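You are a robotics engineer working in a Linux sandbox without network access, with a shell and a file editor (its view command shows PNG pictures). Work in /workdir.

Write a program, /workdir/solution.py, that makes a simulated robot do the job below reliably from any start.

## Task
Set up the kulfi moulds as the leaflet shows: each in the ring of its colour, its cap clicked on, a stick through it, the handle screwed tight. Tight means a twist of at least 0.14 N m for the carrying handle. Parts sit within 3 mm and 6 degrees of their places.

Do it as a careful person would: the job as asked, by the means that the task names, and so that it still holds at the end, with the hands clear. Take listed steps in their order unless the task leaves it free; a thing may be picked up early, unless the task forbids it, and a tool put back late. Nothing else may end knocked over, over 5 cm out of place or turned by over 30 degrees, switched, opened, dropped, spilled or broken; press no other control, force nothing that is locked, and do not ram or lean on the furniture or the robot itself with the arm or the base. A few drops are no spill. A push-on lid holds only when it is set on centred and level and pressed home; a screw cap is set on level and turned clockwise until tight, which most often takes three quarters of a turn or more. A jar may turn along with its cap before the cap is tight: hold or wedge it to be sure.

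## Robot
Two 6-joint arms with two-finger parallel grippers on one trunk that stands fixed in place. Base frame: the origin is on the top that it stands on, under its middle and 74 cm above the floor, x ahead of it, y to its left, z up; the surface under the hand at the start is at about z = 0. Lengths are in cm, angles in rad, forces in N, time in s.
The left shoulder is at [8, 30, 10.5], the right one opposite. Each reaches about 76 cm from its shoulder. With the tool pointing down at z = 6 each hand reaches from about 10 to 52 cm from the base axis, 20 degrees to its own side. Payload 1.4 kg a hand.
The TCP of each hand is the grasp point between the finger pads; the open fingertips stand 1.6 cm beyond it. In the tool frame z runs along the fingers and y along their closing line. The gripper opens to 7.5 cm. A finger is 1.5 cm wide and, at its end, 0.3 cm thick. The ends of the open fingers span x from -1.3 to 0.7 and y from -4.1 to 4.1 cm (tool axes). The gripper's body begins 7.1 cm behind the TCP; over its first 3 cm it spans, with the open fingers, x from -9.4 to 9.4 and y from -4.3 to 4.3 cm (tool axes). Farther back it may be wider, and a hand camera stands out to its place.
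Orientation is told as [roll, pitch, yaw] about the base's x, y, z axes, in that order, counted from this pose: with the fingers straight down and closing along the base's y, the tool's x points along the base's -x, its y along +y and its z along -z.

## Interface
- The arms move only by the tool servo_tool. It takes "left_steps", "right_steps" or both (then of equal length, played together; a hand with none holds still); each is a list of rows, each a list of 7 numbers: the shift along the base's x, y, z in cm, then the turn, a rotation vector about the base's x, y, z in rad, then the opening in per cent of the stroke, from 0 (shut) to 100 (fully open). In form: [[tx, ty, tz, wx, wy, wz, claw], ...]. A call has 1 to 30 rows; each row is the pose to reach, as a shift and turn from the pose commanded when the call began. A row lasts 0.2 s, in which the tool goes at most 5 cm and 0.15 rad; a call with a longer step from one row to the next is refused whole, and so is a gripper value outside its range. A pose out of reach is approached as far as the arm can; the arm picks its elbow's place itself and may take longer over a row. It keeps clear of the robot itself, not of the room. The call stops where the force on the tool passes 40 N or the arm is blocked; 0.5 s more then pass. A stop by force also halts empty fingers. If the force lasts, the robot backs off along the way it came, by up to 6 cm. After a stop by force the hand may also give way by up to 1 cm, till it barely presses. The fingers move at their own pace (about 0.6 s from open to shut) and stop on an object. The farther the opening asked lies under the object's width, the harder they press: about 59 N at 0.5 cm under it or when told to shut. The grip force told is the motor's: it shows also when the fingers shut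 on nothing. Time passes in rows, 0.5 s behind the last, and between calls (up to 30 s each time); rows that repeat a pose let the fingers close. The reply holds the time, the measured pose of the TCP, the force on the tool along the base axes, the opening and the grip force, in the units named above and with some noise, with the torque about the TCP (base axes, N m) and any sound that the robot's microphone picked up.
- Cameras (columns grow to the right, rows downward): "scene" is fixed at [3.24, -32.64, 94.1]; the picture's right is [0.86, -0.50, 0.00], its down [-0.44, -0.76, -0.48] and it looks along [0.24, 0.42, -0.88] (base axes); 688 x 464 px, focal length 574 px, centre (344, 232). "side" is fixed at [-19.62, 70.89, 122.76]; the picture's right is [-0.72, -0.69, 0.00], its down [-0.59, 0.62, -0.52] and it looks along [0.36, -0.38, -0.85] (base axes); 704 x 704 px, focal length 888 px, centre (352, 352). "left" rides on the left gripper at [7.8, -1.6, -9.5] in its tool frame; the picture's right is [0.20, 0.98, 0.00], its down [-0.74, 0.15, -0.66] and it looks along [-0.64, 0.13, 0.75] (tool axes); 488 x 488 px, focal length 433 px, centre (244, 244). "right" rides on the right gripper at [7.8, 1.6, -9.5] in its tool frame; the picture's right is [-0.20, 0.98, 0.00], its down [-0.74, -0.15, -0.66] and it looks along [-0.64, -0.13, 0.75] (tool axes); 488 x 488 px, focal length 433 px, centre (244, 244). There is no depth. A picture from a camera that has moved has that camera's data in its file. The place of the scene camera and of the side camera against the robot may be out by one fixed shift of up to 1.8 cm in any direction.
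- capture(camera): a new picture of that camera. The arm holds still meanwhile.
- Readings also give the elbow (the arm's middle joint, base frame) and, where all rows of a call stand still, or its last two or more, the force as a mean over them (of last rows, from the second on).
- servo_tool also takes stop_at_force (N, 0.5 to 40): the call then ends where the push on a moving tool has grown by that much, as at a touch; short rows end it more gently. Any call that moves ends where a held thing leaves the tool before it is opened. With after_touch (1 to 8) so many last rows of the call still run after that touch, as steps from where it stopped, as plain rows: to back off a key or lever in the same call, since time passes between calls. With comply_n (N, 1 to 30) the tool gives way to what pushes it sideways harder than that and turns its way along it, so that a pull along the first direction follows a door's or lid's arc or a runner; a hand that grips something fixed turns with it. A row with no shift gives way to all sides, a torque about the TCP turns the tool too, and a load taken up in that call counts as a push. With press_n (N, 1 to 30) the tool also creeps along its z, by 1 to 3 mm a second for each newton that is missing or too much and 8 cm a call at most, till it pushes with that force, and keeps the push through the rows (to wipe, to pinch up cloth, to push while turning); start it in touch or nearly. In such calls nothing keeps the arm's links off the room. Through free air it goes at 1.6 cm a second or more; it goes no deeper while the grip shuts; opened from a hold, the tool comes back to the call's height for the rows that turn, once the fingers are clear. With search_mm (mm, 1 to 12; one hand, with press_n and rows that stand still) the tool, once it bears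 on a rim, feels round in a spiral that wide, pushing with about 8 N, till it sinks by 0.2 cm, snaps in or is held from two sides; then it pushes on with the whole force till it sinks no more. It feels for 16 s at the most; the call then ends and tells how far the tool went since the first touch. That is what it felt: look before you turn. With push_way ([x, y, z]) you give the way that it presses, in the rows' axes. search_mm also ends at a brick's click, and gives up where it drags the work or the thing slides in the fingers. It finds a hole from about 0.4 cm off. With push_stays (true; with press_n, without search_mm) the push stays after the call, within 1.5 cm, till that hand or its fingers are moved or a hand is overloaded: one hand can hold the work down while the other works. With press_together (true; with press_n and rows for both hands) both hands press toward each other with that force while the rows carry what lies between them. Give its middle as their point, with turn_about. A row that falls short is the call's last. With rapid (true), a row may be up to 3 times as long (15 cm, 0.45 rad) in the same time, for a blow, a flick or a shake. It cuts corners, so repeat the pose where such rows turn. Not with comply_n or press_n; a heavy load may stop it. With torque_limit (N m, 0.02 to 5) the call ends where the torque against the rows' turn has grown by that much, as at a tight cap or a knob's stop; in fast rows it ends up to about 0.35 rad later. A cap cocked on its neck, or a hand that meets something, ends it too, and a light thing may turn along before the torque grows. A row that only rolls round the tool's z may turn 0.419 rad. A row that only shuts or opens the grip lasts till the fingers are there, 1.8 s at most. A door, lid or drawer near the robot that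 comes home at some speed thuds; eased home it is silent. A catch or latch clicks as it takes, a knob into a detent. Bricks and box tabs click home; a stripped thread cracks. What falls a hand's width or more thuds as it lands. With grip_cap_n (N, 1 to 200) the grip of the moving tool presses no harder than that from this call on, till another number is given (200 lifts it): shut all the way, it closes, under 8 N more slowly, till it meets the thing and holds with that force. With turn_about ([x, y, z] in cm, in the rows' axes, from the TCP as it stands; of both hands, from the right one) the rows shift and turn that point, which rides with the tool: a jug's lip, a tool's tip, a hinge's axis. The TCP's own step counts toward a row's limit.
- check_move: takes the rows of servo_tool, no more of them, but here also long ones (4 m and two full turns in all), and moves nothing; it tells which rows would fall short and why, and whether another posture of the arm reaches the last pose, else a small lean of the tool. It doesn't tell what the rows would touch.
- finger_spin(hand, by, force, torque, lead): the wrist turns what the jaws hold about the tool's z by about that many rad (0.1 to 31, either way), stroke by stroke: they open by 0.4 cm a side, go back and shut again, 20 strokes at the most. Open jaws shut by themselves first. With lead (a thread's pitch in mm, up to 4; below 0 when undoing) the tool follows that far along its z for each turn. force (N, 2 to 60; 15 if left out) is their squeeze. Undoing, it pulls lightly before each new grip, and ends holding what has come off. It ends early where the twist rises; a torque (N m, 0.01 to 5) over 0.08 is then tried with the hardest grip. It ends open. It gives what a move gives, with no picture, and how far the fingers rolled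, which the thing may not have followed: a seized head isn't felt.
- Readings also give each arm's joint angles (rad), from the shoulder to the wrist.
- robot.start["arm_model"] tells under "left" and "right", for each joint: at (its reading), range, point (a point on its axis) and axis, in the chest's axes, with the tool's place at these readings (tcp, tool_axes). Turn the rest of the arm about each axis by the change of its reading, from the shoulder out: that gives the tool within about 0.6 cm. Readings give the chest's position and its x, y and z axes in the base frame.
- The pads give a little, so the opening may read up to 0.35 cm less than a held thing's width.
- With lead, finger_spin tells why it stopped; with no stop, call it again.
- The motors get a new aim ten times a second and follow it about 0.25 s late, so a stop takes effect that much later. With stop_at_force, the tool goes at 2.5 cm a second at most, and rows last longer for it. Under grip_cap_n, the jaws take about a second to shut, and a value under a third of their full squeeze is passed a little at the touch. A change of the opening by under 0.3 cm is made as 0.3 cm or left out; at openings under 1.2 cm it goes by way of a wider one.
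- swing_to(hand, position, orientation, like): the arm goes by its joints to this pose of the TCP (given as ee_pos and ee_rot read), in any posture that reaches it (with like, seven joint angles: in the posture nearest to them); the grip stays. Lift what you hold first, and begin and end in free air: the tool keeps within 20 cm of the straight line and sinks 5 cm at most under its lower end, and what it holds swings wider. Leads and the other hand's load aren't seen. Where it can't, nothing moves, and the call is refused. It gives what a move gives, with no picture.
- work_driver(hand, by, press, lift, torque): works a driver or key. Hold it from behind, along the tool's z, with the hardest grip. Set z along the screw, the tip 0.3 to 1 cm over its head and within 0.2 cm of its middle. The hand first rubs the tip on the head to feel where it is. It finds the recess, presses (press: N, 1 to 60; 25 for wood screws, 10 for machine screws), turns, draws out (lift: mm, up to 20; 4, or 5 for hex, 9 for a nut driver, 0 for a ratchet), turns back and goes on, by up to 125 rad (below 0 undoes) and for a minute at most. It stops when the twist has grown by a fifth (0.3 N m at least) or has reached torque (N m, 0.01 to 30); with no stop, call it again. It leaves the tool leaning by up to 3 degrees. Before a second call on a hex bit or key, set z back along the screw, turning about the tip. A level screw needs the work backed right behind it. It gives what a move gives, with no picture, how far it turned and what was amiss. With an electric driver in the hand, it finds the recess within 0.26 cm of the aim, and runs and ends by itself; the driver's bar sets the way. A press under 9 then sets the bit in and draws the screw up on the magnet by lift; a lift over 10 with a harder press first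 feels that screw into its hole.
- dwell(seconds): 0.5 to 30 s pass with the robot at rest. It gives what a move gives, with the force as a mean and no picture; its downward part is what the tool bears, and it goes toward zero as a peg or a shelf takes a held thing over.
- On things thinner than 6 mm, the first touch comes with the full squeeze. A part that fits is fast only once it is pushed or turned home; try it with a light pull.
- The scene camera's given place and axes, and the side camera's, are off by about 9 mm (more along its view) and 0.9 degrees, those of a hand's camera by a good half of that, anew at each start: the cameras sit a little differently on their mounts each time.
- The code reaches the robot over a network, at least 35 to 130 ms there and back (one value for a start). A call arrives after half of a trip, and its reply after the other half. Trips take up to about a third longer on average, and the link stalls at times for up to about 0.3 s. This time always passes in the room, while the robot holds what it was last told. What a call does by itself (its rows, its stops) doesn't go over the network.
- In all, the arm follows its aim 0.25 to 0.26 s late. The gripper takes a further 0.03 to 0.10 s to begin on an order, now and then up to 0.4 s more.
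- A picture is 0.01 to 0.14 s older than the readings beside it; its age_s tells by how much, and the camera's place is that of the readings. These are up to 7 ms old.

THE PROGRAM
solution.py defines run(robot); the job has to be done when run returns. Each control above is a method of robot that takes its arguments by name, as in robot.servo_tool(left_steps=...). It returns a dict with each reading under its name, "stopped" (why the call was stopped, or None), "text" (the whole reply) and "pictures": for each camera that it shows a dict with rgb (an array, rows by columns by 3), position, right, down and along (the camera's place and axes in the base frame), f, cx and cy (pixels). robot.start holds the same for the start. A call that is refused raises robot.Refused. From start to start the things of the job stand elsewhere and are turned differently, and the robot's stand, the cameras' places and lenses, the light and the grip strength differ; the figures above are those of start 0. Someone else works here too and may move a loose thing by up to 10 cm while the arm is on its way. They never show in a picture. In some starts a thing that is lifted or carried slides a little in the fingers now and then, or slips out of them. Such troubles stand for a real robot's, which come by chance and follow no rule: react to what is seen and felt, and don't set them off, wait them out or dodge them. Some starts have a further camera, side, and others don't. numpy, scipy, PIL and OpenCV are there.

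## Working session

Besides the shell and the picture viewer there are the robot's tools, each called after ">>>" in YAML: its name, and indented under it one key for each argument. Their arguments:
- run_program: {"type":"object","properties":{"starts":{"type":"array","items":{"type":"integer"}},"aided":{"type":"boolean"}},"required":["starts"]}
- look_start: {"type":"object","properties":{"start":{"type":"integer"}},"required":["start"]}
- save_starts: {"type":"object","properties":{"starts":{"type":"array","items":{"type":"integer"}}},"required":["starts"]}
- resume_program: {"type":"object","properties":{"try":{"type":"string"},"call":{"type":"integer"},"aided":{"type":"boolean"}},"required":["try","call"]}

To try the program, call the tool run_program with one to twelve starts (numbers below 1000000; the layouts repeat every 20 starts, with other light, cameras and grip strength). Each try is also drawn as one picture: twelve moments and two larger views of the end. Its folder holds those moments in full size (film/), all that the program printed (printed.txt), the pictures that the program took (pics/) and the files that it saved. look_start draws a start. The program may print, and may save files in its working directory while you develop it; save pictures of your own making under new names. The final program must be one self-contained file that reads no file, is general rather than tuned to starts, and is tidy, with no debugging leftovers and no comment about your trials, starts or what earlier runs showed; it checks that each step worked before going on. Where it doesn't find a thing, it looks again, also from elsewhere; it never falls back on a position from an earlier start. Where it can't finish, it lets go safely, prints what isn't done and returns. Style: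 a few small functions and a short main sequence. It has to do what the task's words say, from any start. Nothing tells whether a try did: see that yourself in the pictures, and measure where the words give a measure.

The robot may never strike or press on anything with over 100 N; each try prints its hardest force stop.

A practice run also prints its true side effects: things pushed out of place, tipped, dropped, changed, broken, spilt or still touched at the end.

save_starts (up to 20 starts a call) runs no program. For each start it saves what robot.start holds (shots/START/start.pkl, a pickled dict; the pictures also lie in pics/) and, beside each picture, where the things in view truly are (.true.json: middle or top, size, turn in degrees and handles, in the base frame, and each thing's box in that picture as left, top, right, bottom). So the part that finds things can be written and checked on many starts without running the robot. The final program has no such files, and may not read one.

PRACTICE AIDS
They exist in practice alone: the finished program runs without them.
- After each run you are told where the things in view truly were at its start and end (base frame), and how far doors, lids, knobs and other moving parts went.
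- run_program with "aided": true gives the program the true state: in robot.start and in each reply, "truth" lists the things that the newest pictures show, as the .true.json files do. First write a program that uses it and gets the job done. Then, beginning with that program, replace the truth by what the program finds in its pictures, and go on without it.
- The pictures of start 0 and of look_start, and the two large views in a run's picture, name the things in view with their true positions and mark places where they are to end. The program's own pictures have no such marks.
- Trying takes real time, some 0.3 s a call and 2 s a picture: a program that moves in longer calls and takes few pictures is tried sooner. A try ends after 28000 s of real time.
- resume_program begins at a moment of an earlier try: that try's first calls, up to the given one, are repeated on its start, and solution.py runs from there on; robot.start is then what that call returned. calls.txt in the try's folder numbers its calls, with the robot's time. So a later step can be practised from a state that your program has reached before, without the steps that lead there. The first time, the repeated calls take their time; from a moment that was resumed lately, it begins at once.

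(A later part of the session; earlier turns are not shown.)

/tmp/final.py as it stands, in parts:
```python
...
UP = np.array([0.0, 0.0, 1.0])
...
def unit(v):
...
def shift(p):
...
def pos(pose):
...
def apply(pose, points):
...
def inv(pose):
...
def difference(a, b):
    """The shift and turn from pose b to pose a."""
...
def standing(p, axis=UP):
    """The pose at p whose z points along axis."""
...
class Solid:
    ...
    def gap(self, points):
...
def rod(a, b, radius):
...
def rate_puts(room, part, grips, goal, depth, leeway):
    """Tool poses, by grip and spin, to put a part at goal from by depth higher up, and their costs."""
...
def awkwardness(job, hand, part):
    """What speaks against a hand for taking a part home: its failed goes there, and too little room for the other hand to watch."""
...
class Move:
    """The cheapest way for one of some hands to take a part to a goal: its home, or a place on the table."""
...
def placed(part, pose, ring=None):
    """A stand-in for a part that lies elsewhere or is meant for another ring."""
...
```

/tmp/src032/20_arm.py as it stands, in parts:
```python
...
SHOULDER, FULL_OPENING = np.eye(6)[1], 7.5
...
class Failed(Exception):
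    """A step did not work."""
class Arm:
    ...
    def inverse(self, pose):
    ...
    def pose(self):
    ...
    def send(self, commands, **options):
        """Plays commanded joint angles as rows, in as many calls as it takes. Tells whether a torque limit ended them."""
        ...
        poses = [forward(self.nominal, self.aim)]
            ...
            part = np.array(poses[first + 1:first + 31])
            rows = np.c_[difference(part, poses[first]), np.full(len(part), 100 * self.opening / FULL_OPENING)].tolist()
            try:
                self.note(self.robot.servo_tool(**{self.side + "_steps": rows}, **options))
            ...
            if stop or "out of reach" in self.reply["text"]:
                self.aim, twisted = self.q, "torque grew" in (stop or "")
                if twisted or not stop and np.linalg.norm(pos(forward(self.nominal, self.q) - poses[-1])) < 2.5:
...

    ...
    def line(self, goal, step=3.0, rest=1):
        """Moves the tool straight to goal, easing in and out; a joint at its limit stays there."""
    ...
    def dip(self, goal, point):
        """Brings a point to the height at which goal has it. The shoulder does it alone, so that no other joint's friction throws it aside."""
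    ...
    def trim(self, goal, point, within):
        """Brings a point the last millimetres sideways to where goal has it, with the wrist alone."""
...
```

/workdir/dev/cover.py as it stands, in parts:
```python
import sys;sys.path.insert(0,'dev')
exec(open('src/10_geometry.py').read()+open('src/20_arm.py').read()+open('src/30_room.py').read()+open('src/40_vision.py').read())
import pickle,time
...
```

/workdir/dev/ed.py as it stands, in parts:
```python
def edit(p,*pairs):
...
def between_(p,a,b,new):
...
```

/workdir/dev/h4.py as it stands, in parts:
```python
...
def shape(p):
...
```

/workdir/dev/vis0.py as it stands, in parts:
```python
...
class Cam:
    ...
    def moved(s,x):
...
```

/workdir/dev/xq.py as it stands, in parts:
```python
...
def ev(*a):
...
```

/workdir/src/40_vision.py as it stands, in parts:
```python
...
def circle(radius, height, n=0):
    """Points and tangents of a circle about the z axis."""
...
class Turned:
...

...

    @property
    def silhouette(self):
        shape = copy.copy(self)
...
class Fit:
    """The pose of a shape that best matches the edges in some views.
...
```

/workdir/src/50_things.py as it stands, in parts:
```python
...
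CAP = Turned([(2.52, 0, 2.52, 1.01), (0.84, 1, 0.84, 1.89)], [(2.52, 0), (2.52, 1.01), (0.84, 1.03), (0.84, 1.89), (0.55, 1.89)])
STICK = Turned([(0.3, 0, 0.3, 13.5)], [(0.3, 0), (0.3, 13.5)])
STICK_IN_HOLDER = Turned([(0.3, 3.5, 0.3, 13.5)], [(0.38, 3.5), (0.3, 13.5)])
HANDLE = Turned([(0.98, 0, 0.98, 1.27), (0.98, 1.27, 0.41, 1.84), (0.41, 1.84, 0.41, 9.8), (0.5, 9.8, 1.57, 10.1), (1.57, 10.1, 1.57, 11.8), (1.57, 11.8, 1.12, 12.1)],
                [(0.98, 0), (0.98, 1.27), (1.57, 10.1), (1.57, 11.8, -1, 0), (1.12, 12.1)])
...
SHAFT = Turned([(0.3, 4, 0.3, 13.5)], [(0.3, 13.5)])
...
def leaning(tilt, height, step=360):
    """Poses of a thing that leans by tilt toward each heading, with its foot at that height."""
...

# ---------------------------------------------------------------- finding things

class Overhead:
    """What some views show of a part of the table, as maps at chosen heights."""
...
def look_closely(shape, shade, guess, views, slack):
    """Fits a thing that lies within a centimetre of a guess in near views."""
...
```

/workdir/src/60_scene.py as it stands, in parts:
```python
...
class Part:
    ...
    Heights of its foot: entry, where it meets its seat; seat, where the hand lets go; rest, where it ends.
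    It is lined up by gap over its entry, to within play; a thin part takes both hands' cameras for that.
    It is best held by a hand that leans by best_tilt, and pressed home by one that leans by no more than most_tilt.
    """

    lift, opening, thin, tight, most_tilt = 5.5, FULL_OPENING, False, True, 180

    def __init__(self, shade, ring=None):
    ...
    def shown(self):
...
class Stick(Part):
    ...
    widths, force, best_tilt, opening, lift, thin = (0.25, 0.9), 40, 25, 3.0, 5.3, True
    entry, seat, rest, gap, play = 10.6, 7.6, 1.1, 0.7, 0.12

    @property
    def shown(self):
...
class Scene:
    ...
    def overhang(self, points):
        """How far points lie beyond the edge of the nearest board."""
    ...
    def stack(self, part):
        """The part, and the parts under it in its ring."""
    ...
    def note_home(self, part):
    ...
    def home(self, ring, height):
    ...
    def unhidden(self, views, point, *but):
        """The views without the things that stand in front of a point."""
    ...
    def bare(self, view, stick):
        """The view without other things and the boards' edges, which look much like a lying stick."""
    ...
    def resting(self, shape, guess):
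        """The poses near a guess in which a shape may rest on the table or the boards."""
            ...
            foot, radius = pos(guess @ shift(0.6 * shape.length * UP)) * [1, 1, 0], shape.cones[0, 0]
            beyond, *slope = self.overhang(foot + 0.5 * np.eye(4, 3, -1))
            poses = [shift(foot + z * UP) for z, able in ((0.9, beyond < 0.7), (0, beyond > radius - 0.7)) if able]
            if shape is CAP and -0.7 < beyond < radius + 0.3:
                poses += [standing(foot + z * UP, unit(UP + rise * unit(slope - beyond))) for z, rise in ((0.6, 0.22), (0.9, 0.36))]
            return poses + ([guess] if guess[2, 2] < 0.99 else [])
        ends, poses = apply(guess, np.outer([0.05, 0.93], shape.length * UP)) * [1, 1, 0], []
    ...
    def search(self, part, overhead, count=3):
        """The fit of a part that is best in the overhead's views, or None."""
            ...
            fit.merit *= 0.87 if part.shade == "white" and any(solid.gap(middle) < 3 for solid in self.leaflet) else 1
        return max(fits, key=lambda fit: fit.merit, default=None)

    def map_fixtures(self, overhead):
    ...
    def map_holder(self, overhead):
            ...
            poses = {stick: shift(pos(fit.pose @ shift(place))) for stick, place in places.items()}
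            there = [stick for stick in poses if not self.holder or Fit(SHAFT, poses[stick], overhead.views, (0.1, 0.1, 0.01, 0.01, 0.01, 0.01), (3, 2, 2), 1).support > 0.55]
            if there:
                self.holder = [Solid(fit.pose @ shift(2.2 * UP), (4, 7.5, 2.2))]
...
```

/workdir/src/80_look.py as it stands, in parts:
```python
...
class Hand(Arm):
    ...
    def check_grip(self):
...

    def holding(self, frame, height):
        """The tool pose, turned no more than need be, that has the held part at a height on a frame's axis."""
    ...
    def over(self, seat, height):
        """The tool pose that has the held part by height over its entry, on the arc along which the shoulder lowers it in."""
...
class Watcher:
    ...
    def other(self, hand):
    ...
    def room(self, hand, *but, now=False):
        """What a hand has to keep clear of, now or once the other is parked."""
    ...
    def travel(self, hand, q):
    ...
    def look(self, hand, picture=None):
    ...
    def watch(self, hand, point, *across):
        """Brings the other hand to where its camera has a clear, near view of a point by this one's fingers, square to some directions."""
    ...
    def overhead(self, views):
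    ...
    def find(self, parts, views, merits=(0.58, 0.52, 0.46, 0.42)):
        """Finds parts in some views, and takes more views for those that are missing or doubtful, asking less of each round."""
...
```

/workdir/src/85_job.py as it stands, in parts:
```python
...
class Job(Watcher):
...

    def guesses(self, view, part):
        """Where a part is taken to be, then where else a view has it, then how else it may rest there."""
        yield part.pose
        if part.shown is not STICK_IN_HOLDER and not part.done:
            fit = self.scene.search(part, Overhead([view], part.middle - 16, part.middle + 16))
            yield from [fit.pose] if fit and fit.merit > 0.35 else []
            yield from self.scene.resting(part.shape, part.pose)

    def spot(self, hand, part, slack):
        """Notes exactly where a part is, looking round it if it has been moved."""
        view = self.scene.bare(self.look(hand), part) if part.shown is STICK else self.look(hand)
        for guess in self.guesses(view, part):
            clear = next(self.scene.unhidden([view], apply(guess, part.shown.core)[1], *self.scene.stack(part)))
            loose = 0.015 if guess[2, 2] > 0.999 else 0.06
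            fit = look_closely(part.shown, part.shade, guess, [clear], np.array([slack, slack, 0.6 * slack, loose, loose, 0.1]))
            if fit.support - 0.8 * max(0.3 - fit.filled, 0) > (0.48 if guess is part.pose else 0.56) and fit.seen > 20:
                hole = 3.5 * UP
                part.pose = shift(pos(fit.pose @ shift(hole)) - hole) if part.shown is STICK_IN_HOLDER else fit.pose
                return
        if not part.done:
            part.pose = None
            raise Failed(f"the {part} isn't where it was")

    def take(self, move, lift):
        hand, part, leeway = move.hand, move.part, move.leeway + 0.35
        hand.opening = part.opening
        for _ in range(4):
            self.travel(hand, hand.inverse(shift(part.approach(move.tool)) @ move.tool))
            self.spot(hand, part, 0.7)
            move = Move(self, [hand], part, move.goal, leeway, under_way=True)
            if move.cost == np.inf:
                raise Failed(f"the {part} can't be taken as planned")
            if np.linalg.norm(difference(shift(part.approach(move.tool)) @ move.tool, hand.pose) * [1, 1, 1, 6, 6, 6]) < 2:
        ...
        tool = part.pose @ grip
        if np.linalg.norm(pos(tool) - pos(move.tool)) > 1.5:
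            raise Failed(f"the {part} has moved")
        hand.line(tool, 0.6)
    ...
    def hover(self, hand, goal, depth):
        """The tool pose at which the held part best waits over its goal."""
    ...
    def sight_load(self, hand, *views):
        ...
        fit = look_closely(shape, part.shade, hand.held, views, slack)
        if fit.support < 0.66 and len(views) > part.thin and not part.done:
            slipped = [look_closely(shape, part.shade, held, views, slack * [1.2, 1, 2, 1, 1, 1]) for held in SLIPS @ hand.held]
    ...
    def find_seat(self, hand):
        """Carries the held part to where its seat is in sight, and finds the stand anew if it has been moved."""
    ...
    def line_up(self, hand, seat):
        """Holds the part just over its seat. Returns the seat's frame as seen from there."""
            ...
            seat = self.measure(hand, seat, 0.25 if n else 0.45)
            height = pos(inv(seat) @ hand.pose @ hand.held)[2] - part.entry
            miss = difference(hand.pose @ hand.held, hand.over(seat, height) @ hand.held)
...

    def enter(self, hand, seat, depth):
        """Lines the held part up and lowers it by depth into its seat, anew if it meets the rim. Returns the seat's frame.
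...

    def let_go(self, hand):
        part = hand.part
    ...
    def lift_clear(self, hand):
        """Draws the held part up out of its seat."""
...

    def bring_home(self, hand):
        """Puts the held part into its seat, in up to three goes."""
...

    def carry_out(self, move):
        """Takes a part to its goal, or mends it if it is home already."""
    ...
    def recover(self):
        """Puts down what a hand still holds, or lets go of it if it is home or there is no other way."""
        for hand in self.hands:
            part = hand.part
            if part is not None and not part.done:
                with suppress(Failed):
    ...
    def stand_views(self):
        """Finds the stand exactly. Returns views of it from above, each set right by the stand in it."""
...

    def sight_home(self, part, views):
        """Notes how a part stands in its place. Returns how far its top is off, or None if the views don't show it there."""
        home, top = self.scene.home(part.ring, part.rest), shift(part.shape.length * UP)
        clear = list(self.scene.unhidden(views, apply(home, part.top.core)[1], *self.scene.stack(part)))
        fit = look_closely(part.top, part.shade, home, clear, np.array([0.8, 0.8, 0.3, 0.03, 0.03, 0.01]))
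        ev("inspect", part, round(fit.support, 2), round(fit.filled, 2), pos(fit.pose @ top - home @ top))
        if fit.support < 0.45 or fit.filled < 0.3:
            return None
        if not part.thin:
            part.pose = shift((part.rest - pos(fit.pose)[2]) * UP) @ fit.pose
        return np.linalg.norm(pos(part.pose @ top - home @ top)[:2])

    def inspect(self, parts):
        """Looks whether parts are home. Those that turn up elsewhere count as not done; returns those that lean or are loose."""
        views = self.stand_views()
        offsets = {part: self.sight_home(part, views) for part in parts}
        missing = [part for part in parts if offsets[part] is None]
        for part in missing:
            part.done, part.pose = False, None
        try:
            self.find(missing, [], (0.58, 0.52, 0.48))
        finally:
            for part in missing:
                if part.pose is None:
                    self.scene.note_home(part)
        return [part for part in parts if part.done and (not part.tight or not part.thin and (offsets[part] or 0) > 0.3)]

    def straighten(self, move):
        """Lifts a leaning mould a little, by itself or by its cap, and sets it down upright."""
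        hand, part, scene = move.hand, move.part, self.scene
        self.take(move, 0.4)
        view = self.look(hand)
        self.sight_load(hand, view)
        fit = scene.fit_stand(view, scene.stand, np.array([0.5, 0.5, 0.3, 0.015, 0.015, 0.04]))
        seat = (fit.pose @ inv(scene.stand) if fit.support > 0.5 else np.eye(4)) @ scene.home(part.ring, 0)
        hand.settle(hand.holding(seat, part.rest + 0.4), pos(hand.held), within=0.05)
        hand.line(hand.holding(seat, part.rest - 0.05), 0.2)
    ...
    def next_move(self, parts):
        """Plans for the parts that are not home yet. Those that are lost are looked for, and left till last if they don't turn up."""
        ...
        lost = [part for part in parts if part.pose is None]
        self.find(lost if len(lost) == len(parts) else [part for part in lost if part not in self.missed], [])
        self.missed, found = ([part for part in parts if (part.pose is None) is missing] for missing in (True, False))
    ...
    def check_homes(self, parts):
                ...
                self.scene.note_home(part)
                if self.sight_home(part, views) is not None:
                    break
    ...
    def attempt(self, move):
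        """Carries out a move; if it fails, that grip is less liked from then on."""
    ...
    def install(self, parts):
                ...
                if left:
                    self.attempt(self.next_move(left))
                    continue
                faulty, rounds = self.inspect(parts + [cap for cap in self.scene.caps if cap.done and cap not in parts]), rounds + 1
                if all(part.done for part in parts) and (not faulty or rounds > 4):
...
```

View /workdir/v/m.png

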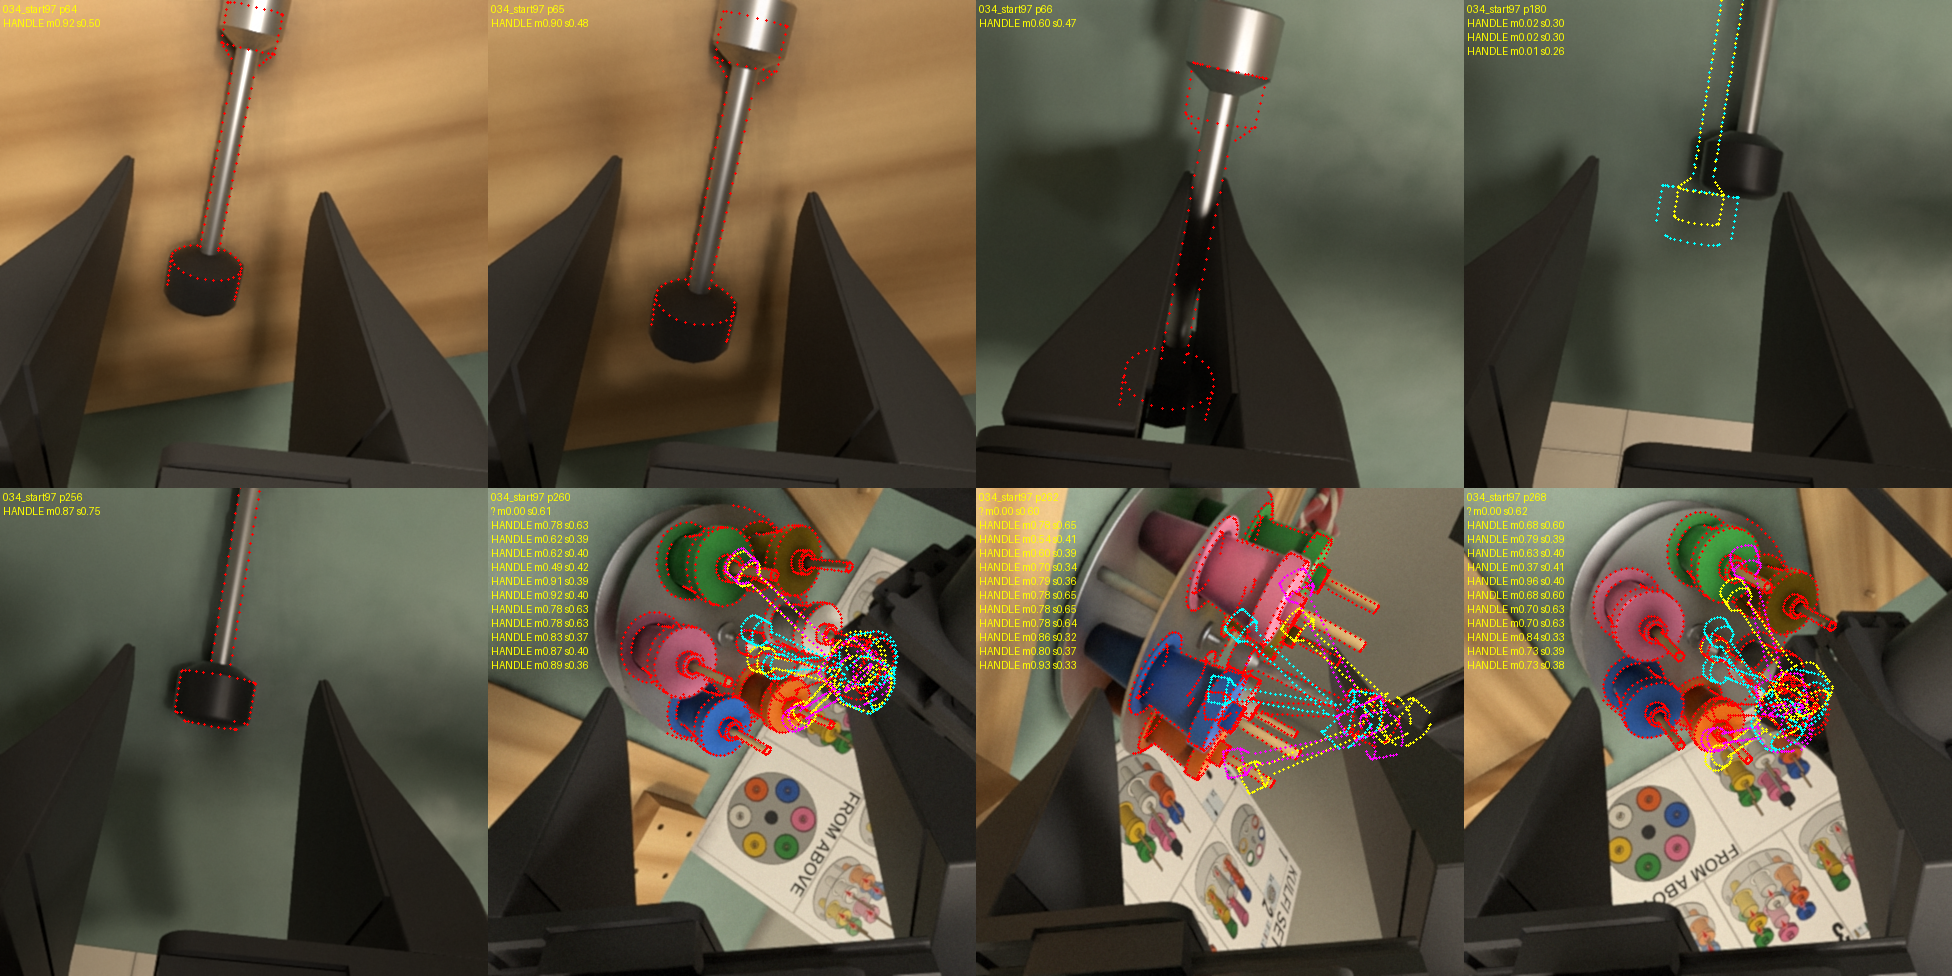

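```bash
cd /workdir; sed -n 45,128p src/30_room.py; cat dev/ed.py dev/w3.py mk.sh mkfinal.sh; grep -n -A3 'def circle\|def standing\|def between' src/10_geometry.py; for r in runs/03[24]*; do grep -a -B1 -E '\.spot .*stick' $r/events.txt | grep -a 'fit STICK w' | awk -v r=$r '{printf "%s ",$8}'; done; cat dev/t_stick.py | head -30
```

```text
    def corners(self):
        box = np.unique(grid(*np.outer(self.half, [-1, 1])), axis=0)
        return apply(self.pose, (box[:, None] + pos(turn(2, np.arange(12) * 30 * DEG) @ shift([self.radius, 0, 0]))).reshape(-1, 3))


def rod(a, b, radius):
    a, b = np.asarray(a, float), np.asarray(b, float)
    return Solid(standing((a + b) / 2, unit(b - a)), (0, 0, np.linalg.norm(b - a) / 2), radius)


POLE = [rod((0, 0, 0), (0, 0, 5), 6), rod((0, 0, 5), (0, 0, 12), 4.5), rod((0, 0, 8), (-12, 0, 45), 4.5)]
MOUNTS = [Solid(base @ shift(-10.5 * UP), (4.6, 11.3, 8)) for base in BASES.values()]


def arm_solids(arm, q):
    """An arm at joint angles q, from its base plate out to its fingers."""
    shoulder, elbow, _, wrist, tool = arm.links(q)
    return [Solid(arm.base @ shift([0, 0, -10.5]), (3.6, 10.3, 0.3)), rod(pos(arm.base) - 10.5 * UP, pos(arm.base) - UP, 4),
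            rod(pos(shoulder @ shift(-4 * UP)), pos(elbow), 4.5), Solid(elbow @ shift([0, 0, 2]), (5.5, 5, 7.5)), Solid(elbow @ shift([15, 0, 6]), (14, 4, 4.5)),
            Solid(wrist @ shift([-2, 0, 3]), (7, 4, 7)), Solid(tool @ shift([-4.3, 0, -12]), (5.5, 5, 5.5)),
            rod(*apply(tool, np.array([[0, 0, -11.5], [10, 0, -10]])), 3.5), Solid(tool @ shift([-4.3, 0, -2.5]), (5.5, 6.5, 4.2))]


def body_gap(balls):
    """How far balls are from the arms' bases, as wide as the controller takes those to be."""
    x, y, z = balls[..., 0] - 6.25, abs(abs(balls[..., 1]) - 30), balls[..., 2]
    plate, column = np.sqrt(x**2 + (y - 7.5).clip(0)**2 + (z - 3.2)**2) - 4.9, np.sqrt(x**2 + y**2 + (z - 10.6).clip(0)**2) - 6.3
    return (np.minimum(plate, column) - balls[..., 3]).min(-1)


class Room:
    """Solids that one arm has to keep clear of."""

    def __init__(self, arm, solids):
        self.arm, self.solids, self.foot = arm, solids, arm_solids(arm, arm.q)[1]

    def gaps(self, q, opening, load=NO_BALLS):
        return np.maximum(self.true_gaps(q, opening, load), [-99, -99] + [solid.least for solid in self.solids])

    def true_gaps(self, q, opening, load):
        """At joint angles q, how far the arm with its load (balls in the tool frame) is from itself, from barred postures and from each solid.

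        Barred are the postures that the controller refuses, and those with the wrist over the base's axis, where it may swing round.
        """
        frames, bare = self.arm.links(q), hand_balls(self.arm.side, opening)
        hand = carried(frames[-1], np.vstack([bare, load]))
        reach = (pos(frames[3] - self.arm.base) * turn(2, q[..., 0])[..., :3, 0]).sum(-1)
        barred = np.minimum(body_gap(carried(forward(self.arm.nominal, q), bare[:-3])), reach - 4)
        arm = np.concatenate([carried(frame, balls) for frame, balls in zip(frames, LINK_BALLS)], -2)
        apart = np.linalg.norm(hand[..., None, :3] - arm[..., None, :8, :3], axis=-1) - hand[..., None, 3] - arm[..., None, :8, 3]
        own = np.minimum(apart.min(-1) - 0.5, self.foot.gap(hand[..., :3]) - hand[..., 3]).min(-1)
        balls = np.concatenate([hand, arm[..., 3:, :]], -2)
        points, radii = np.ascontiguousarray(balls[..., :3]), balls[..., 3]
        return np.stack([own, np.minimum(barred, 3 * barred)] + [(solid.gap(points) - radii).min(-1) for solid in self.solids], -1)

    def route(self, goal, load, stops, margin):
        """The shortest way through joint space that is clear by a margin: straight, or by one or two of the stops. None if there is none."""
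        def length(a, b):
            return np.linalg.norm((a - b) * [1.6, 1.2, 1.2, 1, 0.8, 0.7], axis=-1)

        def clear(a, b):
            q = a[..., None, :] + np.linspace(0, 1, 24)[1:-1, None] * (b - a)[..., None, :]
            away = np.linalg.norm(pos(arm.forward(q))[..., None, :] - pos(ends), axis=-1)
            needed = np.minimum(margin, (end_gaps + 0.2 * away[..., None]).min(-2))
            return (self.true_gaps(q, opening, load) > needed).all((-1, -2))

        arm, start, opening = self.arm, self.arm.q, max(self.arm.width, self.arm.opening)
        ends, end_gaps = arm.forward(np.array([start, goal])), self.true_gaps(np.array([start, goal]), opening, load)
        end_gaps = np.minimum(0.75 * end_gaps, end_gaps) - 0.15
        if clear(start, goal):
            return [goal]
        raised = [shift([*(back * unit(pos(arm.base) - pos(end))[:2]), up]) @ end @ turn(1, -tilt * DEG)
                  for end in ends for up in (3, 7, 12, 17) for tilt in (-20, 0, 15, 30) for back in (0, 7)]
        stops = np.vstack([arm.inverse(np.array(raised)), stops[np.argsort(length(stops, start) + length(stops, goal))[:60]]])
        stops = stops[joint_room(stops) > 0.04]
        stops = stops[(self.true_gaps(stops, opening, load) > np.minimum(0.6 * margin, end_gaps.min(0) + 1)).all(-1)]
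        first, last = stops[clear(start, stops)], stops[clear(stops, goal)]
        total = length(start, first)[:, None] + length(first[:, None], last) + length(last, goal) + 0.3 * (first[:, None] != last).any(-1)
        i, j = np.unravel_index(np.argsort(total, axis=None)[:400], total.shape)
        for n in range(0, len(i), 20):
            a, b = first[i[n:n + 20]], last[j[n:n + 20]]
            for k in np.flatnonzero(clear(a, b)):
                return [a[k], goal] if (a[k] == b[k]).all() else [a[k], b[k], goal]
        return None
def edit(p,*pairs):
    p='/workdir/'+p;s=open(p).read()
    for a,b in pairs:
        assert a in s,(p,a)
        s=s.replace(a,b)
    open(p,'w').write(s)
def between_(p,a,b,new):
    p='/workdir/'+p;s=open(p).read();i=s.index(a);j=s.index(b,i) if b else len(s);open(p,'w').write(s[:i]+new+s[j:])
def work(robot):
    if robot.start['time_s']>1: job=restore(robot)
    else: job=Job(robot)
    sc=job.scene
    try:
        if sc.spots is None: job.get_ready()
        if not any(p.done for p in sc.caps):
            if not any(p.done for p in sc.moulds): job.lay_out([cap for cap in sc.caps if hemmed_in(job,cap)])
            job.install(sc.moulds);job.lay_out([sc.handle])
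        if not any(p.done for p in sc.sticks): job.install(sc.caps)
        job.install(sc.sticks);job.install([sc.handle])
    except Failed as e: print('Stopped:',e)
    finally: checkpoint(job);job.finish();print(len(PICS),'pics',len(CALLS),'calls')
#!/bin/bash
cd /workdir; cat src/[1-8]*.py dev/xq.py "$@" > solution.py
#!/bin/bash
cd /workdir; cat src/[1-9]*.py | grep -v -E '^\s*(ev|checkpoint)\(' > ${1:-solution.py}
78:def standing(p, axis=UP):
79-    """The pose at p whose z points along axis."""
80-    normal = np.cross(UP, axis)
81-    return twist([*p, *(unit(normal + [1e-9, 0, 0]) * np.arctan2(np.linalg.norm(normal), axis[2]))])
--
94:def between(a, b, shares):
95-    """Poses on the straight line from a to b."""
96-    w = rotvec(b @ inv(a))
97-    poses = np.array([twist([0, 0, 0, *(w * s)]) @ a for s in shares])
s0.74 s0.76 s0.78 s0.80 s0.79 s0.69 s0.69 s0.68 s0.68 s0.78 s0.76 s0.65 s0.51 s0.61 s0.59 s0.70 s0.66 s0.69 s0.69 s0.68 s0.56 s0.48 s0.50 s0.49 s0.52 s0.49 s0.51 s0.51 s0.51 s0.57 s0.48 s0.73 s0.71 s0.65 s0.69 s0.81 s0.85 s0.52 s0.76 s0.84 s0.82 s0.75 exec(open('/workdir/dev/off.py').read())
def Q(o,s):
    P=shift(o[s+'_ee_pos']);P[:3,:3]=Rotation.from_euler('xyz',o[s+'_ee_rot']).as_matrix();return inverse(BASES[s],P@turn(1,np.pi))
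def views_of(job,run,lg,ns):
    out=[]
    for n in ns:
        p=lg['pics'][n]
        if p['cam'] not in('left','right'): continue
        for h in job.hands: h.q=Q(p['read'],h.side);h.width=p['read'][h.side+'_grip_width']
        pic=dict(p['pic']);pic['rgb']=np.array(Image.open(picfile(run,lg,n)).convert('RGB'))
        out.append(job.look(job.hands[p['cam']=='right'],pic))
    return out
if __name__=='__main__' and len(sys.argv)>1:
    run,k=sys.argv[1],int(sys.argv[2]);job=offline(run,k);lg=L(run);sc=job.scene;views=views_of(job,run,lg,range(int(sys.argv[3]),int(sys.argv[4])+1))
    for s in sc.sticks:
        if not s.done: s.pose=None
    for s in [s for s in sc.sticks if not s.done]:
        t=time.time();f=sc.search(s,job.overhead(views));print(f and (round(f.merit,2),round(f.support,2),f.seen,placed(s,f.pose).middle,f.pose[:3,2]),round(time.time()-t,1))
        s.pose=f and f.pose
    print([(x['centre'],x['tilt']) for x in lg['pics'][int(sys.argv[4])]['truth'] if 'stick' in x['name'] and x['tilt']>20])
    o=job.overhead([sc.bare(v) for v in views]) if hasattr(sc,'bare') else None
    if o: m=o.map('thin wood',1.0);Image.fromarray((255*m[...,0]/(m[...,1]+.08)).astype(np.uint8)).resize((m.shape[1]*5,m.shape[0]*5)).save('/workdir/v/m.png')
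```

```bash
cd /workdir; rm -rf /tmp/src034; cp -r src /tmp/src034; grep -n -A4 'def circle' src/*.py; cat > /tmp/e1.py <<'E'
exec(open('/workdir/dev/ed.py').read())
edit('src/20_arm.py',
("""            rows = np.c_[difference(part, poses[first]), np.full(len(part), 100 * self.opening / FULL_OPENING)].tolist()
""","""            rows, lead = np.c_[difference(part, poses[first]), np.full(len(part), 100 * self.opening / FULL_OPENING)].tolist(), self.aim - self.q
"""),
("""self.aim, twisted = self.q, "torque grew" in (stop or "")""","""self.aim, twisted = self.q + (0 if stop else lead), "torque grew" in (stop or "")"""))
edit('src/50_things.py',
("""# ---------------------------------------------------------------- finding things
""","""def rocked(height, *tilts):
    \"\"\"How a thing may be tipped about a point of its axis, by each of some tilts, all round.\"\"\"
    return np.array([pose for tilt in tilts for pose in leaning(tilt, height, min(60, 360 // tilt))]) @ shift(-height * UP)


IN_HOLE, IN_RING = rocked(3.5, 3), rocked(4.8, 5, 10, 15)


# ---------------------------------------------------------------- finding things
"""))
edit('src/60_scene.py',
("""    lift, opening, thin, tight, most_tilt = 5.5, FULL_OPENING, False, True, 180
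""","""    lift, opening, thin, tight, most_tilt, tries = 5.5, FULL_OPENING, False, True, 180, 3
"""),
("""    It is lined up by gap over its entry, to within play; a thin part takes both hands' cameras for that.
""","""    It is lined up by gap over its entry, to within play, up to so many tries; a thin part takes both hands' cameras for that.
"""),
("""    entry, seat, rest, gap, play = 10.6, 7.6, 1.1, 0.7, 0.12
""","""    entry, seat, rest, gap, play, tries = 10.6, 7.6, 1.1, 0.7, 0.12, 1
"""),
("""    @property
    def free_rings(self):""","""    def lean(self, part):
        \"\"\"How far the top of a part that is home is off its place.\"\"\"
        return np.linalg.norm(pos((part.pose - self.home(part.ring, part.rest)) @ shift(part.shape.length * UP))[:2])

    @property
    def free_rings(self):"""),
("""            beyond, *slope = self.overhang(foot + 0.5 * np.eye(4, 3, -1))
            poses = [shift(foot + z * UP) for z, able in ((0.9, beyond < 0.7), (0, beyond > radius - 0.7)) if able]
            if shape is CAP and -0.7 < beyond < radius + 0.3:
                poses += [standing(foot + z * UP, unit(UP + rise * unit(slope - beyond))) for z, rise in ((0.6, 0.22), (0.9, 0.36))]
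""","""            rim = circle(radius, 0, 24)[0]
            beyond, slope = self.overhang(foot), self.overhang(foot + rim).clip(-0.7) @ rim
            poses = [shift(foot + z * UP) for z, able in ((0.9, beyond < 0.7), (0, beyond > radius - 0.7)) if able]
            if shape is CAP and 0.4 - radius < beyond < radius + 0.3:
                poses += [standing(foot + z * UP, unit(UP + rise * unit(slope))) for z, rise in ((0.6, 0.22), (0.9, 0.36))]
"""),
("""        return max(fits, key=lambda fit: fit.merit, default=None)
""","""            fit.failures = sum(rod(*apply(fit.pose, part.shape.core)[::2], 0).gap(pos(tool)) < 3 for tool in part.failed_tools)
        return max(fits, key=lambda fit: fit.merit * (0.75 if part.thin else 1)**fit.failures, default=None)
"""),
("""        \"\"\"The fit of a part that is best in the overhead's views, or None.\"\"\"""",
"""        \"\"\"The fit of a part that is best in the overhead's views, or None. For a thin one, places where it couldn't be taken count less.\"\"\""""),
("""            there = [stick for stick in poses if not self.holder or Fit(SHAFT, poses[stick], overhead.views, (0.1, 0.1, 0.01, 0.01, 0.01, 0.01), (3, 2, 2), 1).support > 0.55]
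""","""            there = [stick for stick in poses if not self.holder or any(Fit(SHAFT, poses[stick] @ lean, overhead.views, (0.3, 0.3, 0.01, 0.02, 0.02, 0.01), (4, 3, 2, 2), 1).support > 0.55
                                                                        for lean in [np.eye(4), *IN_HOLE])]
"""))
edit('src/80_look.py',
("""    def holding(self, frame, height):""","""    def foot(self, frame):
        \"\"\"Where in a frame the foot of the held part is.\"\"\"
        return pos(inv(frame) @ self.pose @ self.held)

    def holding(self, frame, height):"""))
s=open('/workdir/src/85_job.py').read().replace('pos(inv(seat) @ hand.pose @ hand.held)','hand.foot(seat)');open('/workdir/src/85_job.py','w').write(s)
between_('src/85_job.py','    def guesses(','    def take(','''    def guesses(self, view, part):
        """Where a part is taken to be, then where else a view has it, then how else it may rest about there."""
        yield part.pose
        if part.shown is STICK_IN_HOLDER:
            yield from part.pose @ IN_HOLE
        elif not part.done:
            fit = self.scene.search(part, Overhead([view], part.middle - 16, part.middle + 16))
            yield from [fit.pose] if fit and fit.merit > 0.35 else []
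            yield from self.scene.resting(part.shape, part.pose)
            yield from shift(circle(1.4, 0, 6)[0]) @ part.pose if part.shape is HANDLE else []

    def spot(self, hand, part, slack):
        """Notes exactly where a part is, looking round it if it has been moved."""
        view = self.scene.bare(self.look(hand), part) if part.shown is STICK else self.look(hand)
        best, found = 0.48, None
        for guess in self.guesses(view, part):
            clear = next(self.scene.unhidden([view], apply(guess, part.shown.core)[1], *self.scene.stack(part)))
            loose = 0.015 if guess[2, 2] > 0.998 else 0.06
            fit = look_closely(part.shown, part.shade, guess, [clear], np.array([slack, slack, 0.6 * slack, loose, loose, 0.1]))
            merit = fit.support - 0.8 * max(0.3 - fit.filled, 0) - 0.08 * (guess is not part.pose)
            if merit > best and fit.seen > 20:
                best, found = merit, fit.pose
            if best > 0.64:
                break
        if found is not None:
            hole = 3.5 * UP
            part.pose = shift(pos(found @ shift(hole)) - hole) if part.shown is STICK_IN_HOLDER else found
        elif not part.done:
            part.pose = None
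            raise Failed(f"the {part} isn't where it was")

''')
edit('src/85_job.py',
("""        if np.linalg.norm(pos(tool) - pos(move.tool)) > 1.5:
""","""        if np.linalg.norm(difference(tool, move.tool) * [1, 1, 1, 9, 9, 9]) > 1.7:
"""),
("""if fit.support < 0.66 and len(views)""","""if fit.support < (0.55 if shape is HANDLE else 0.66) and len(views)"""))
between_('src/85_job.py','    def enter(','    def let_go(','''    def lower(self, hand, aim, depth):
        """Lowers the held part by depth into the seat that it is over. A thin one goes no further once it strays, as it would drag its seat along."""
        part, foot = hand.part, pos(hand.held)
        hand.dip(hand.over(aim, 0.45), foot)
        hand.trim(hand.over(aim, hand.foot(aim)[2] - part.entry), foot, 0.05)
        ev("ready", hand.foot(aim), hand.force)
        for within in (0.3, 0.45):
            if part.thin and np.hypot(*hand.foot(aim)[:2]) > within:
                return
            hand.dip(hand.over(aim, -0.6), foot)
        ev("dipped", hand.foot(aim), hand.force)
        if depth > 0.6 and (not part.thin or np.hypot(*hand.foot(aim)[:2]) < 0.45 and hand.foot(aim)[2] < part.entry - 0.15):
            hand.line(hand.holding(aim, part.entry - depth), 0.25)

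    def enter(self, hand, seat, depth):
        """Lines the held part up and lowers it by depth into its seat, anew if it meets the rim. Returns the seat's frame.

        A stretched arm tends to land a part beyond its aim, so it aims short; after a miss it aims a wide part the other way.
        """
        part = hand.part
        amends = np.clip(0.15 - 0.5 * hand.q[1], -0.12, 0) * unit(pos(seat - hand.base) * [1, 1, 0])
        for _ in range(part.tries):
            seat = self.line_up(hand, seat)
            self.lower(hand, shift(amends) @ seat, depth)
            ev("enter", hand.foot(seat), hand.force)
            if hand.foot(seat)[2] < part.entry - max(depth / 2, depth - 0.55):
                return seat
            if not part.thin:
                amends = (amends - 0.8 * pos(hand.pose @ hand.held - seat) * [1, 1, 0]).clip(-0.18, 0.18)
            hand.dip(hand.over(seat, part.gap), pos(hand.held))
        raise Failed(f"the {part} doesn't go in")

''')
between_('src/85_job.py','    def bring_home(','    def carry_out(','''    def mend_seat(self, hand):
        """After a miss, looks at the mould and has the other hand set it upright if it leans. A stick may go to another ring instead."""
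        def trouble(ring):
            stick = placed(part, part.pose, ring)
            puts = rate_puts(self.room(hand, part), part, inv(hand.held)[None], scene.home(ring, part.seat), part.entry - part.seat, 1)[1]
            return min(puts.min(), 99) + awkwardness(self, hand, stick) + 100 * (scene.lean(scene.under(stick)) > 0.45)

        part, scene, under = hand.part, self.scene, self.scene.under(hand.part)
        self.sight_home(under, self.stand_views())
        move = Move(self, [self.other(hand)], under, leeway=0.3) if scene.lean(under) > 0.3 else None
        if move and move.cost < 25:
            self.attempt(move)
        if part.thin:
            part.ring = min(scene.free_rings, key=trouble)
        if scene.lean(scene.under(part)) > 0.6:
            raise Failed(f"the mould for the {part} leans")

    def bring_home(self, hand):
        """Puts the held part into its seat, in a few goes."""
        part, scene = hand.part, self.scene
        for left in reversed(range(3 + isinstance(part, Stick))):
            try:
                seat = self.find_seat(hand)
                self.travel(hand, hand.inverse(self.hover(hand, shift(pos(seat) + part.seat * UP), part.entry - part.seat)))
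                if part.thin:
                    self.watch(hand, pos(seat) + (part.entry + 0.5) * UP, np.cross(UP, hand.pose[:3, 1]), 0.7 * UP)
                return {Mould: self.seat_mould, Cap: self.seat_cap, Stick: self.seat_stick, Handle: self.seat_handle}[type(part)](hand, seat)
            except Failed:
                hand.check_grip()
                self.setbacks[hand, type(part), part.ring] += 1
                if not left:
                    raise
            self.lift_clear(hand)
            if scene.under(part):
                self.mend_seat(hand)

''')
edit('src/85_job.py',
("""        for hand in self.hands:
            part = hand.part
            if part is not None and not part.done:""","""        for hand in sorted(self.hands, key=lambda hand: hand.part is None or not hand.part.done):
            part = hand.part
            if part is not None and not part.done:"""))
between_('src/85_job.py','    def sight_home(','    def straighten(','''    def sight_home(self, part, views):
        """Notes how a part stands in its place. Tells whether some views show it there."""
        scene, rest = self.scene, shift(part.rest * UP)
        seat = scene.seat(part) if part.thin else scene.home(part.ring, 0)
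        clear = list(scene.unhidden(views, apply(seat @ rest, part.top.core)[1], *scene.stack(part)))
        fit = look_closely(part.top, part.shade, seat @ rest, clear, np.array([0.8, 0.8, 0.3, 0.03, 0.03, 0.01]))
        if fit.support < 0.66 and not part.thin:
            tipped = [look_closely(part.top, part.shade, guess, clear, np.array([0.3, 0.3, 0.15, 0.03, 0.03, 0.01])) for guess in seat @ IN_RING @ rest]
            fit = max([fit] + tipped, key=lambda other: other.support * (1 + other.filled) * (1.1 if other is fit else 1))
        ev("inspect", part, round(fit.support, 2), round(fit.filled, 2), pos((fit.pose - seat @ rest) @ shift(part.shape.length * UP)))
        seen = fit.support > 0.45 and fit.filled > 0.3
        if seen and not part.thin:
            part.pose = shift((part.rest - pos(fit.pose)[2]) * UP) @ fit.pose
        return seen

    def inspect(self, parts):
        """Looks whether parts are home. Those that turn up elsewhere count as not done; returns those that lean or are loose."""
        views = self.stand_views()
        missing = [part for part in parts if not self.sight_home(part, views)]
        for part in missing:
            part.done, part.pose = False, None
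        try:
            self.find(missing, [], (0.58, 0.52, 0.48))
        finally:
            for part in missing:
                if part.pose is None:
                    self.scene.note_home(part)
        return [part for part in parts if part.done and (not part.tight or not part.thin and self.scene.lean(part) > 0.3)]

    def mending_move(self):
        \"\"\"A move that sets upright a mould which is known to lean, or None.\"\"\"
        tops = [cap if cap.done else mould for mould, cap in zip(self.scene.moulds, self.scene.caps) if mould.done]
        moves = (next_move(self, [part]) for part in tops if self.scene.lean(part) > 0.45 and len(part.failed_tools) < 2)
        return next(filter(None, moves), None)

''')
edit('src/85_job.py',
("if self.sight_home(part, views) is not None:","if self.sight_home(part, views):"),
("self.attempt(self.next_move(left))","self.attempt(self.mending_move() or self.next_move(left))"),
("self.inspect(parts + [cap for cap in self.scene.caps if cap.done and cap not in parts])","self.inspect([cap for cap in self.scene.caps if cap.done and cap not in parts] + parts)"),
("[part for part in lost if part not in self.missed], [])","[part for part in lost if part not in self.missed], [], (0.58, 0.52, 0.45, 0.37))"))
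E
python3 /tmp/e1.py; grep -n 'core' src/40_vision.py; cat dev/lib.py | head -20; cat dev/xq.py | head -70
```

```text
src/40_vision.py:131:def circle(radius, height, n=0):
src/40_vision.py-132-    """Points and tangents of a circle about the z axis."""
src/40_vision.py-133-    angles = np.linspace(0, 2 * np.pi, n or 14 + int(10 * radius), endpoint=False)
src/40_vision.py-134-    c, s = np.cos(angles), np.sin(angles)
src/40_vision.py-135-    return np.stack([np.c_[radius * c, radius * s, height + 0 * c], np.c_[-s, c, 0 * c]])
158:        self.core, self.size = np.outer(low + np.array([0.2, 0.55, 0.9]) * (self.length - low), UP), 0.55 * self.length + 1.5
160:        self.flesh = np.vstack([self.core] + [circle(0.6 * (a + share * (b - a)), low + share * (high - low), 6)[0]
196:        self.core, self.size = shapes[0].core, np.linalg.norm(places, axis=1).max() + 1
222:        self.half, self.core, self.size = np.array(half), top * UP[None], np.hypot(*half)
import glob,pickle,sys,time,json
sys.path.insert(0,'/workdir/dev')
for f in sorted(glob.glob('/workdir/src/[1-8]*.py')): exec(compile(open(f).read(),f,'exec'),globals())
from PIL import Image
from mont import mont
np.set_printoptions(precision=2,suppress=True,linewidth=170)
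STARTS=(0,1,3,5,7,9,12,14)
def log(r): return pickle.load(open(f'/workdir/runs/{r}/log.pkl','rb'))
def calls(r): return pickle.load(open(f'/workdir/runs/{r}/calls.pkl','rb'))
def start(s): return pickle.load(open(f'/workdir/shots/{s}/start.pkl','rb'))
def readpose(rd,side):
    p=shift(rd[side+'_ee_pos']);p[:3,:3]=Rotation.from_euler('xyz',rd[side+'_ee_rot']).as_matrix();return p@turn(1,np.pi)
def draw(v,items,k=2,crop=None,mask=False,size=None):
    im=v.rgb.copy()
    if mask: im[v.free<.5]=im[v.free<.5]//2+np.array([0,0,60],np.uint8)
    im=cv2.resize(im,None,fx=k,fy=k,interpolation=cv2.INTER_CUBIC);U=[]
    for it in items:
        shape,pose=it[:2];col=it[2] if len(it)>2 else (255,0,0)
        u=(v.pixels(apply(pose,shape.outline(pos(inv(pose)@v.pose))[0]))+.5)*k-.5;U.append(u)
        for p in u:


# ---------------------------------------------------------------- development harness
import pickle,time,os,traceback,io,sys,types
np.set_printoptions(precision=2,suppress=True,linewidth=200)
PICS=[];CALLS=[];MARKS=[];VIEWS={};TRUTH={};EVENTS=[]
def ev(*a):
    t=' '.join(str(x) for x in a);EVENTS.append(f"c{len(CALLS)+C0[0]} p{len(PICS)-1} t{NOW[0]:.0f} {t}")
NOW=[0];C0=[0];T0=[0];FAILS=[0];BUDGET=[2650,40]
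class Proxy:
    def __init__(s,r): s._r=r;s.start=r.start;s.Refused=r.Refused;s.last=r.start;s.truth(r.start)
    def truth(s,o):
        for t in o.get('truth') or []:
            if 'stick' not in t['name']: TRUTH[t['name']]=dict(t,at=len(PICS))
        if o.get('truth'): TRUTH['sticks']=[t for t in o['truth'] if 'stick' in t['name']]
    def __getattr__(s,n):
        if n.startswith('__'): raise AttributeError(n)
        def f(**k):
            if NOW[0]-T0[0]>BUDGET[0] or FAILS[0]>BUDGET[1]: raise KeyboardInterrupt('dev budget')
            o=getattr(s._r,n)(**k);CALLS.append((n,k,{a:b for a,b in o.items() if a!='pictures'}));NOW[0]=o.get('time_s',NOW[0])
            if n=='capture':
                p=o['pictures'][k['camera']];p['n']=len(PICS);s.truth(o)
                PICS.append(dict(cam=k['camera'],pic={a:b for a,b in p.items() if a!='rgb'},read={a:b for a,b in s.last.items() if a not in('pictures','truth','text','arm_model')},truth=o.get('truth'),call=len(CALLS)+C0[0]))
            else:
                s.last=o
                extra=[l for l in o['text'].split('\n') if l and not l.startswith(('left_','right_','chest','time_s','left joints','right joints'))]
                if extra or o['stopped']: ev('##',o['stopped'],extra)
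            return o
        return f
def keepview(v):
    n=v.picture.get('n')
    return None if n is None else dict(n=n,pose=v.pose.copy(),grey=v.grey,free=np.packbits(v.free>.5))
_fit=Fit.__init__
def _logfit(s,shape,guess,views,*a,**k):
    _fit(s,shape,guess,views,*a,**k)
    if len(views)==1 and views[0].image.shape[2]==3 and 'n' in views[0].picture:
        v=views[0];name=[n for n,x in globals().items() if x is shape]
        MARKS.append(dict(view=keepview(v),shape=name[0] if name else '?',guess=guess,pose=s.pose,support=s.support,seen=s.seen,uv=v.pixels(apply(s.pose,shape.outline(pos(inv(s.pose)@v.pose))[0])).astype(np.float32)))
Fit.__init__=_logfit
def dumpstate(job):
    sc=job.scene;so=lambda L:[(x.pose,x.half,x.radius,x.least) for x in L]
    return dict(stand=sc.stand,boards=so(sc.boards),leaflet=so(sc.leaflet),holder=so(sc.holder),clutter=so(sc.clutter),spots=sc.spots,parts=[dict(vars(p)) for p in sc.parts],corr=dict(job.corrections),
        hands=[dict(base=h.base,offset=h.offset,q=h.q,aim=h.aim,opening=h.opening,width=h.width,held=h.held,part=None if h.part is None else sc.parts.index(h.part),mount=h.camera.mount,told=h.camera.told,grey=h.camera.grey,lookouts=h.lookouts if not STATES else None) for h in job.hands],time=NOW[0],call=len(CALLS)+C0[0],npic=len(PICS))
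STATES=[]
def checkpoint(job): STATES.append(dumpstate(job))
def save(): pickle.dump(STATES,open('states.pkl','wb'));pickle.dump(dict(pics=PICS,calls=CALLS,marks=MARKS,states=STATES,views=VIEWS),open('log.pkl','wb'));open('events.txt','w').write('\n'.join(EVENTS)+'\n')
def truename(p): return p.shade+{'Mould':' kulfi mould','Cap':' mould cap'}.get(type(p).__name__,'?')
def err(p):
    t=TRUTH.get(truename(p))
    if p.pose is None: return 'NONE'
    return '' if not t else f"e{(p.middle-t['centre']).round(2)} {np.arccos(min(1,p.pose[2,2]))/DEG:.0f}/{t['tilt']:.0f}"
def run(robot):
    robot=Proxy(robot);T0[0]=robot.start['time_s'];t0=time.process_time()
    try: work(robot)
    except BaseException: ev(traceback.format_exc());print(traceback.format_exc()[-(500 if 'dev budget' not in traceback.format_exc() else 30):])
    finally: ev('cpu',round(time.process_time()-t0),'MB',__import__('resource').getrusage(0).ru_maxrss//1024);save()
```

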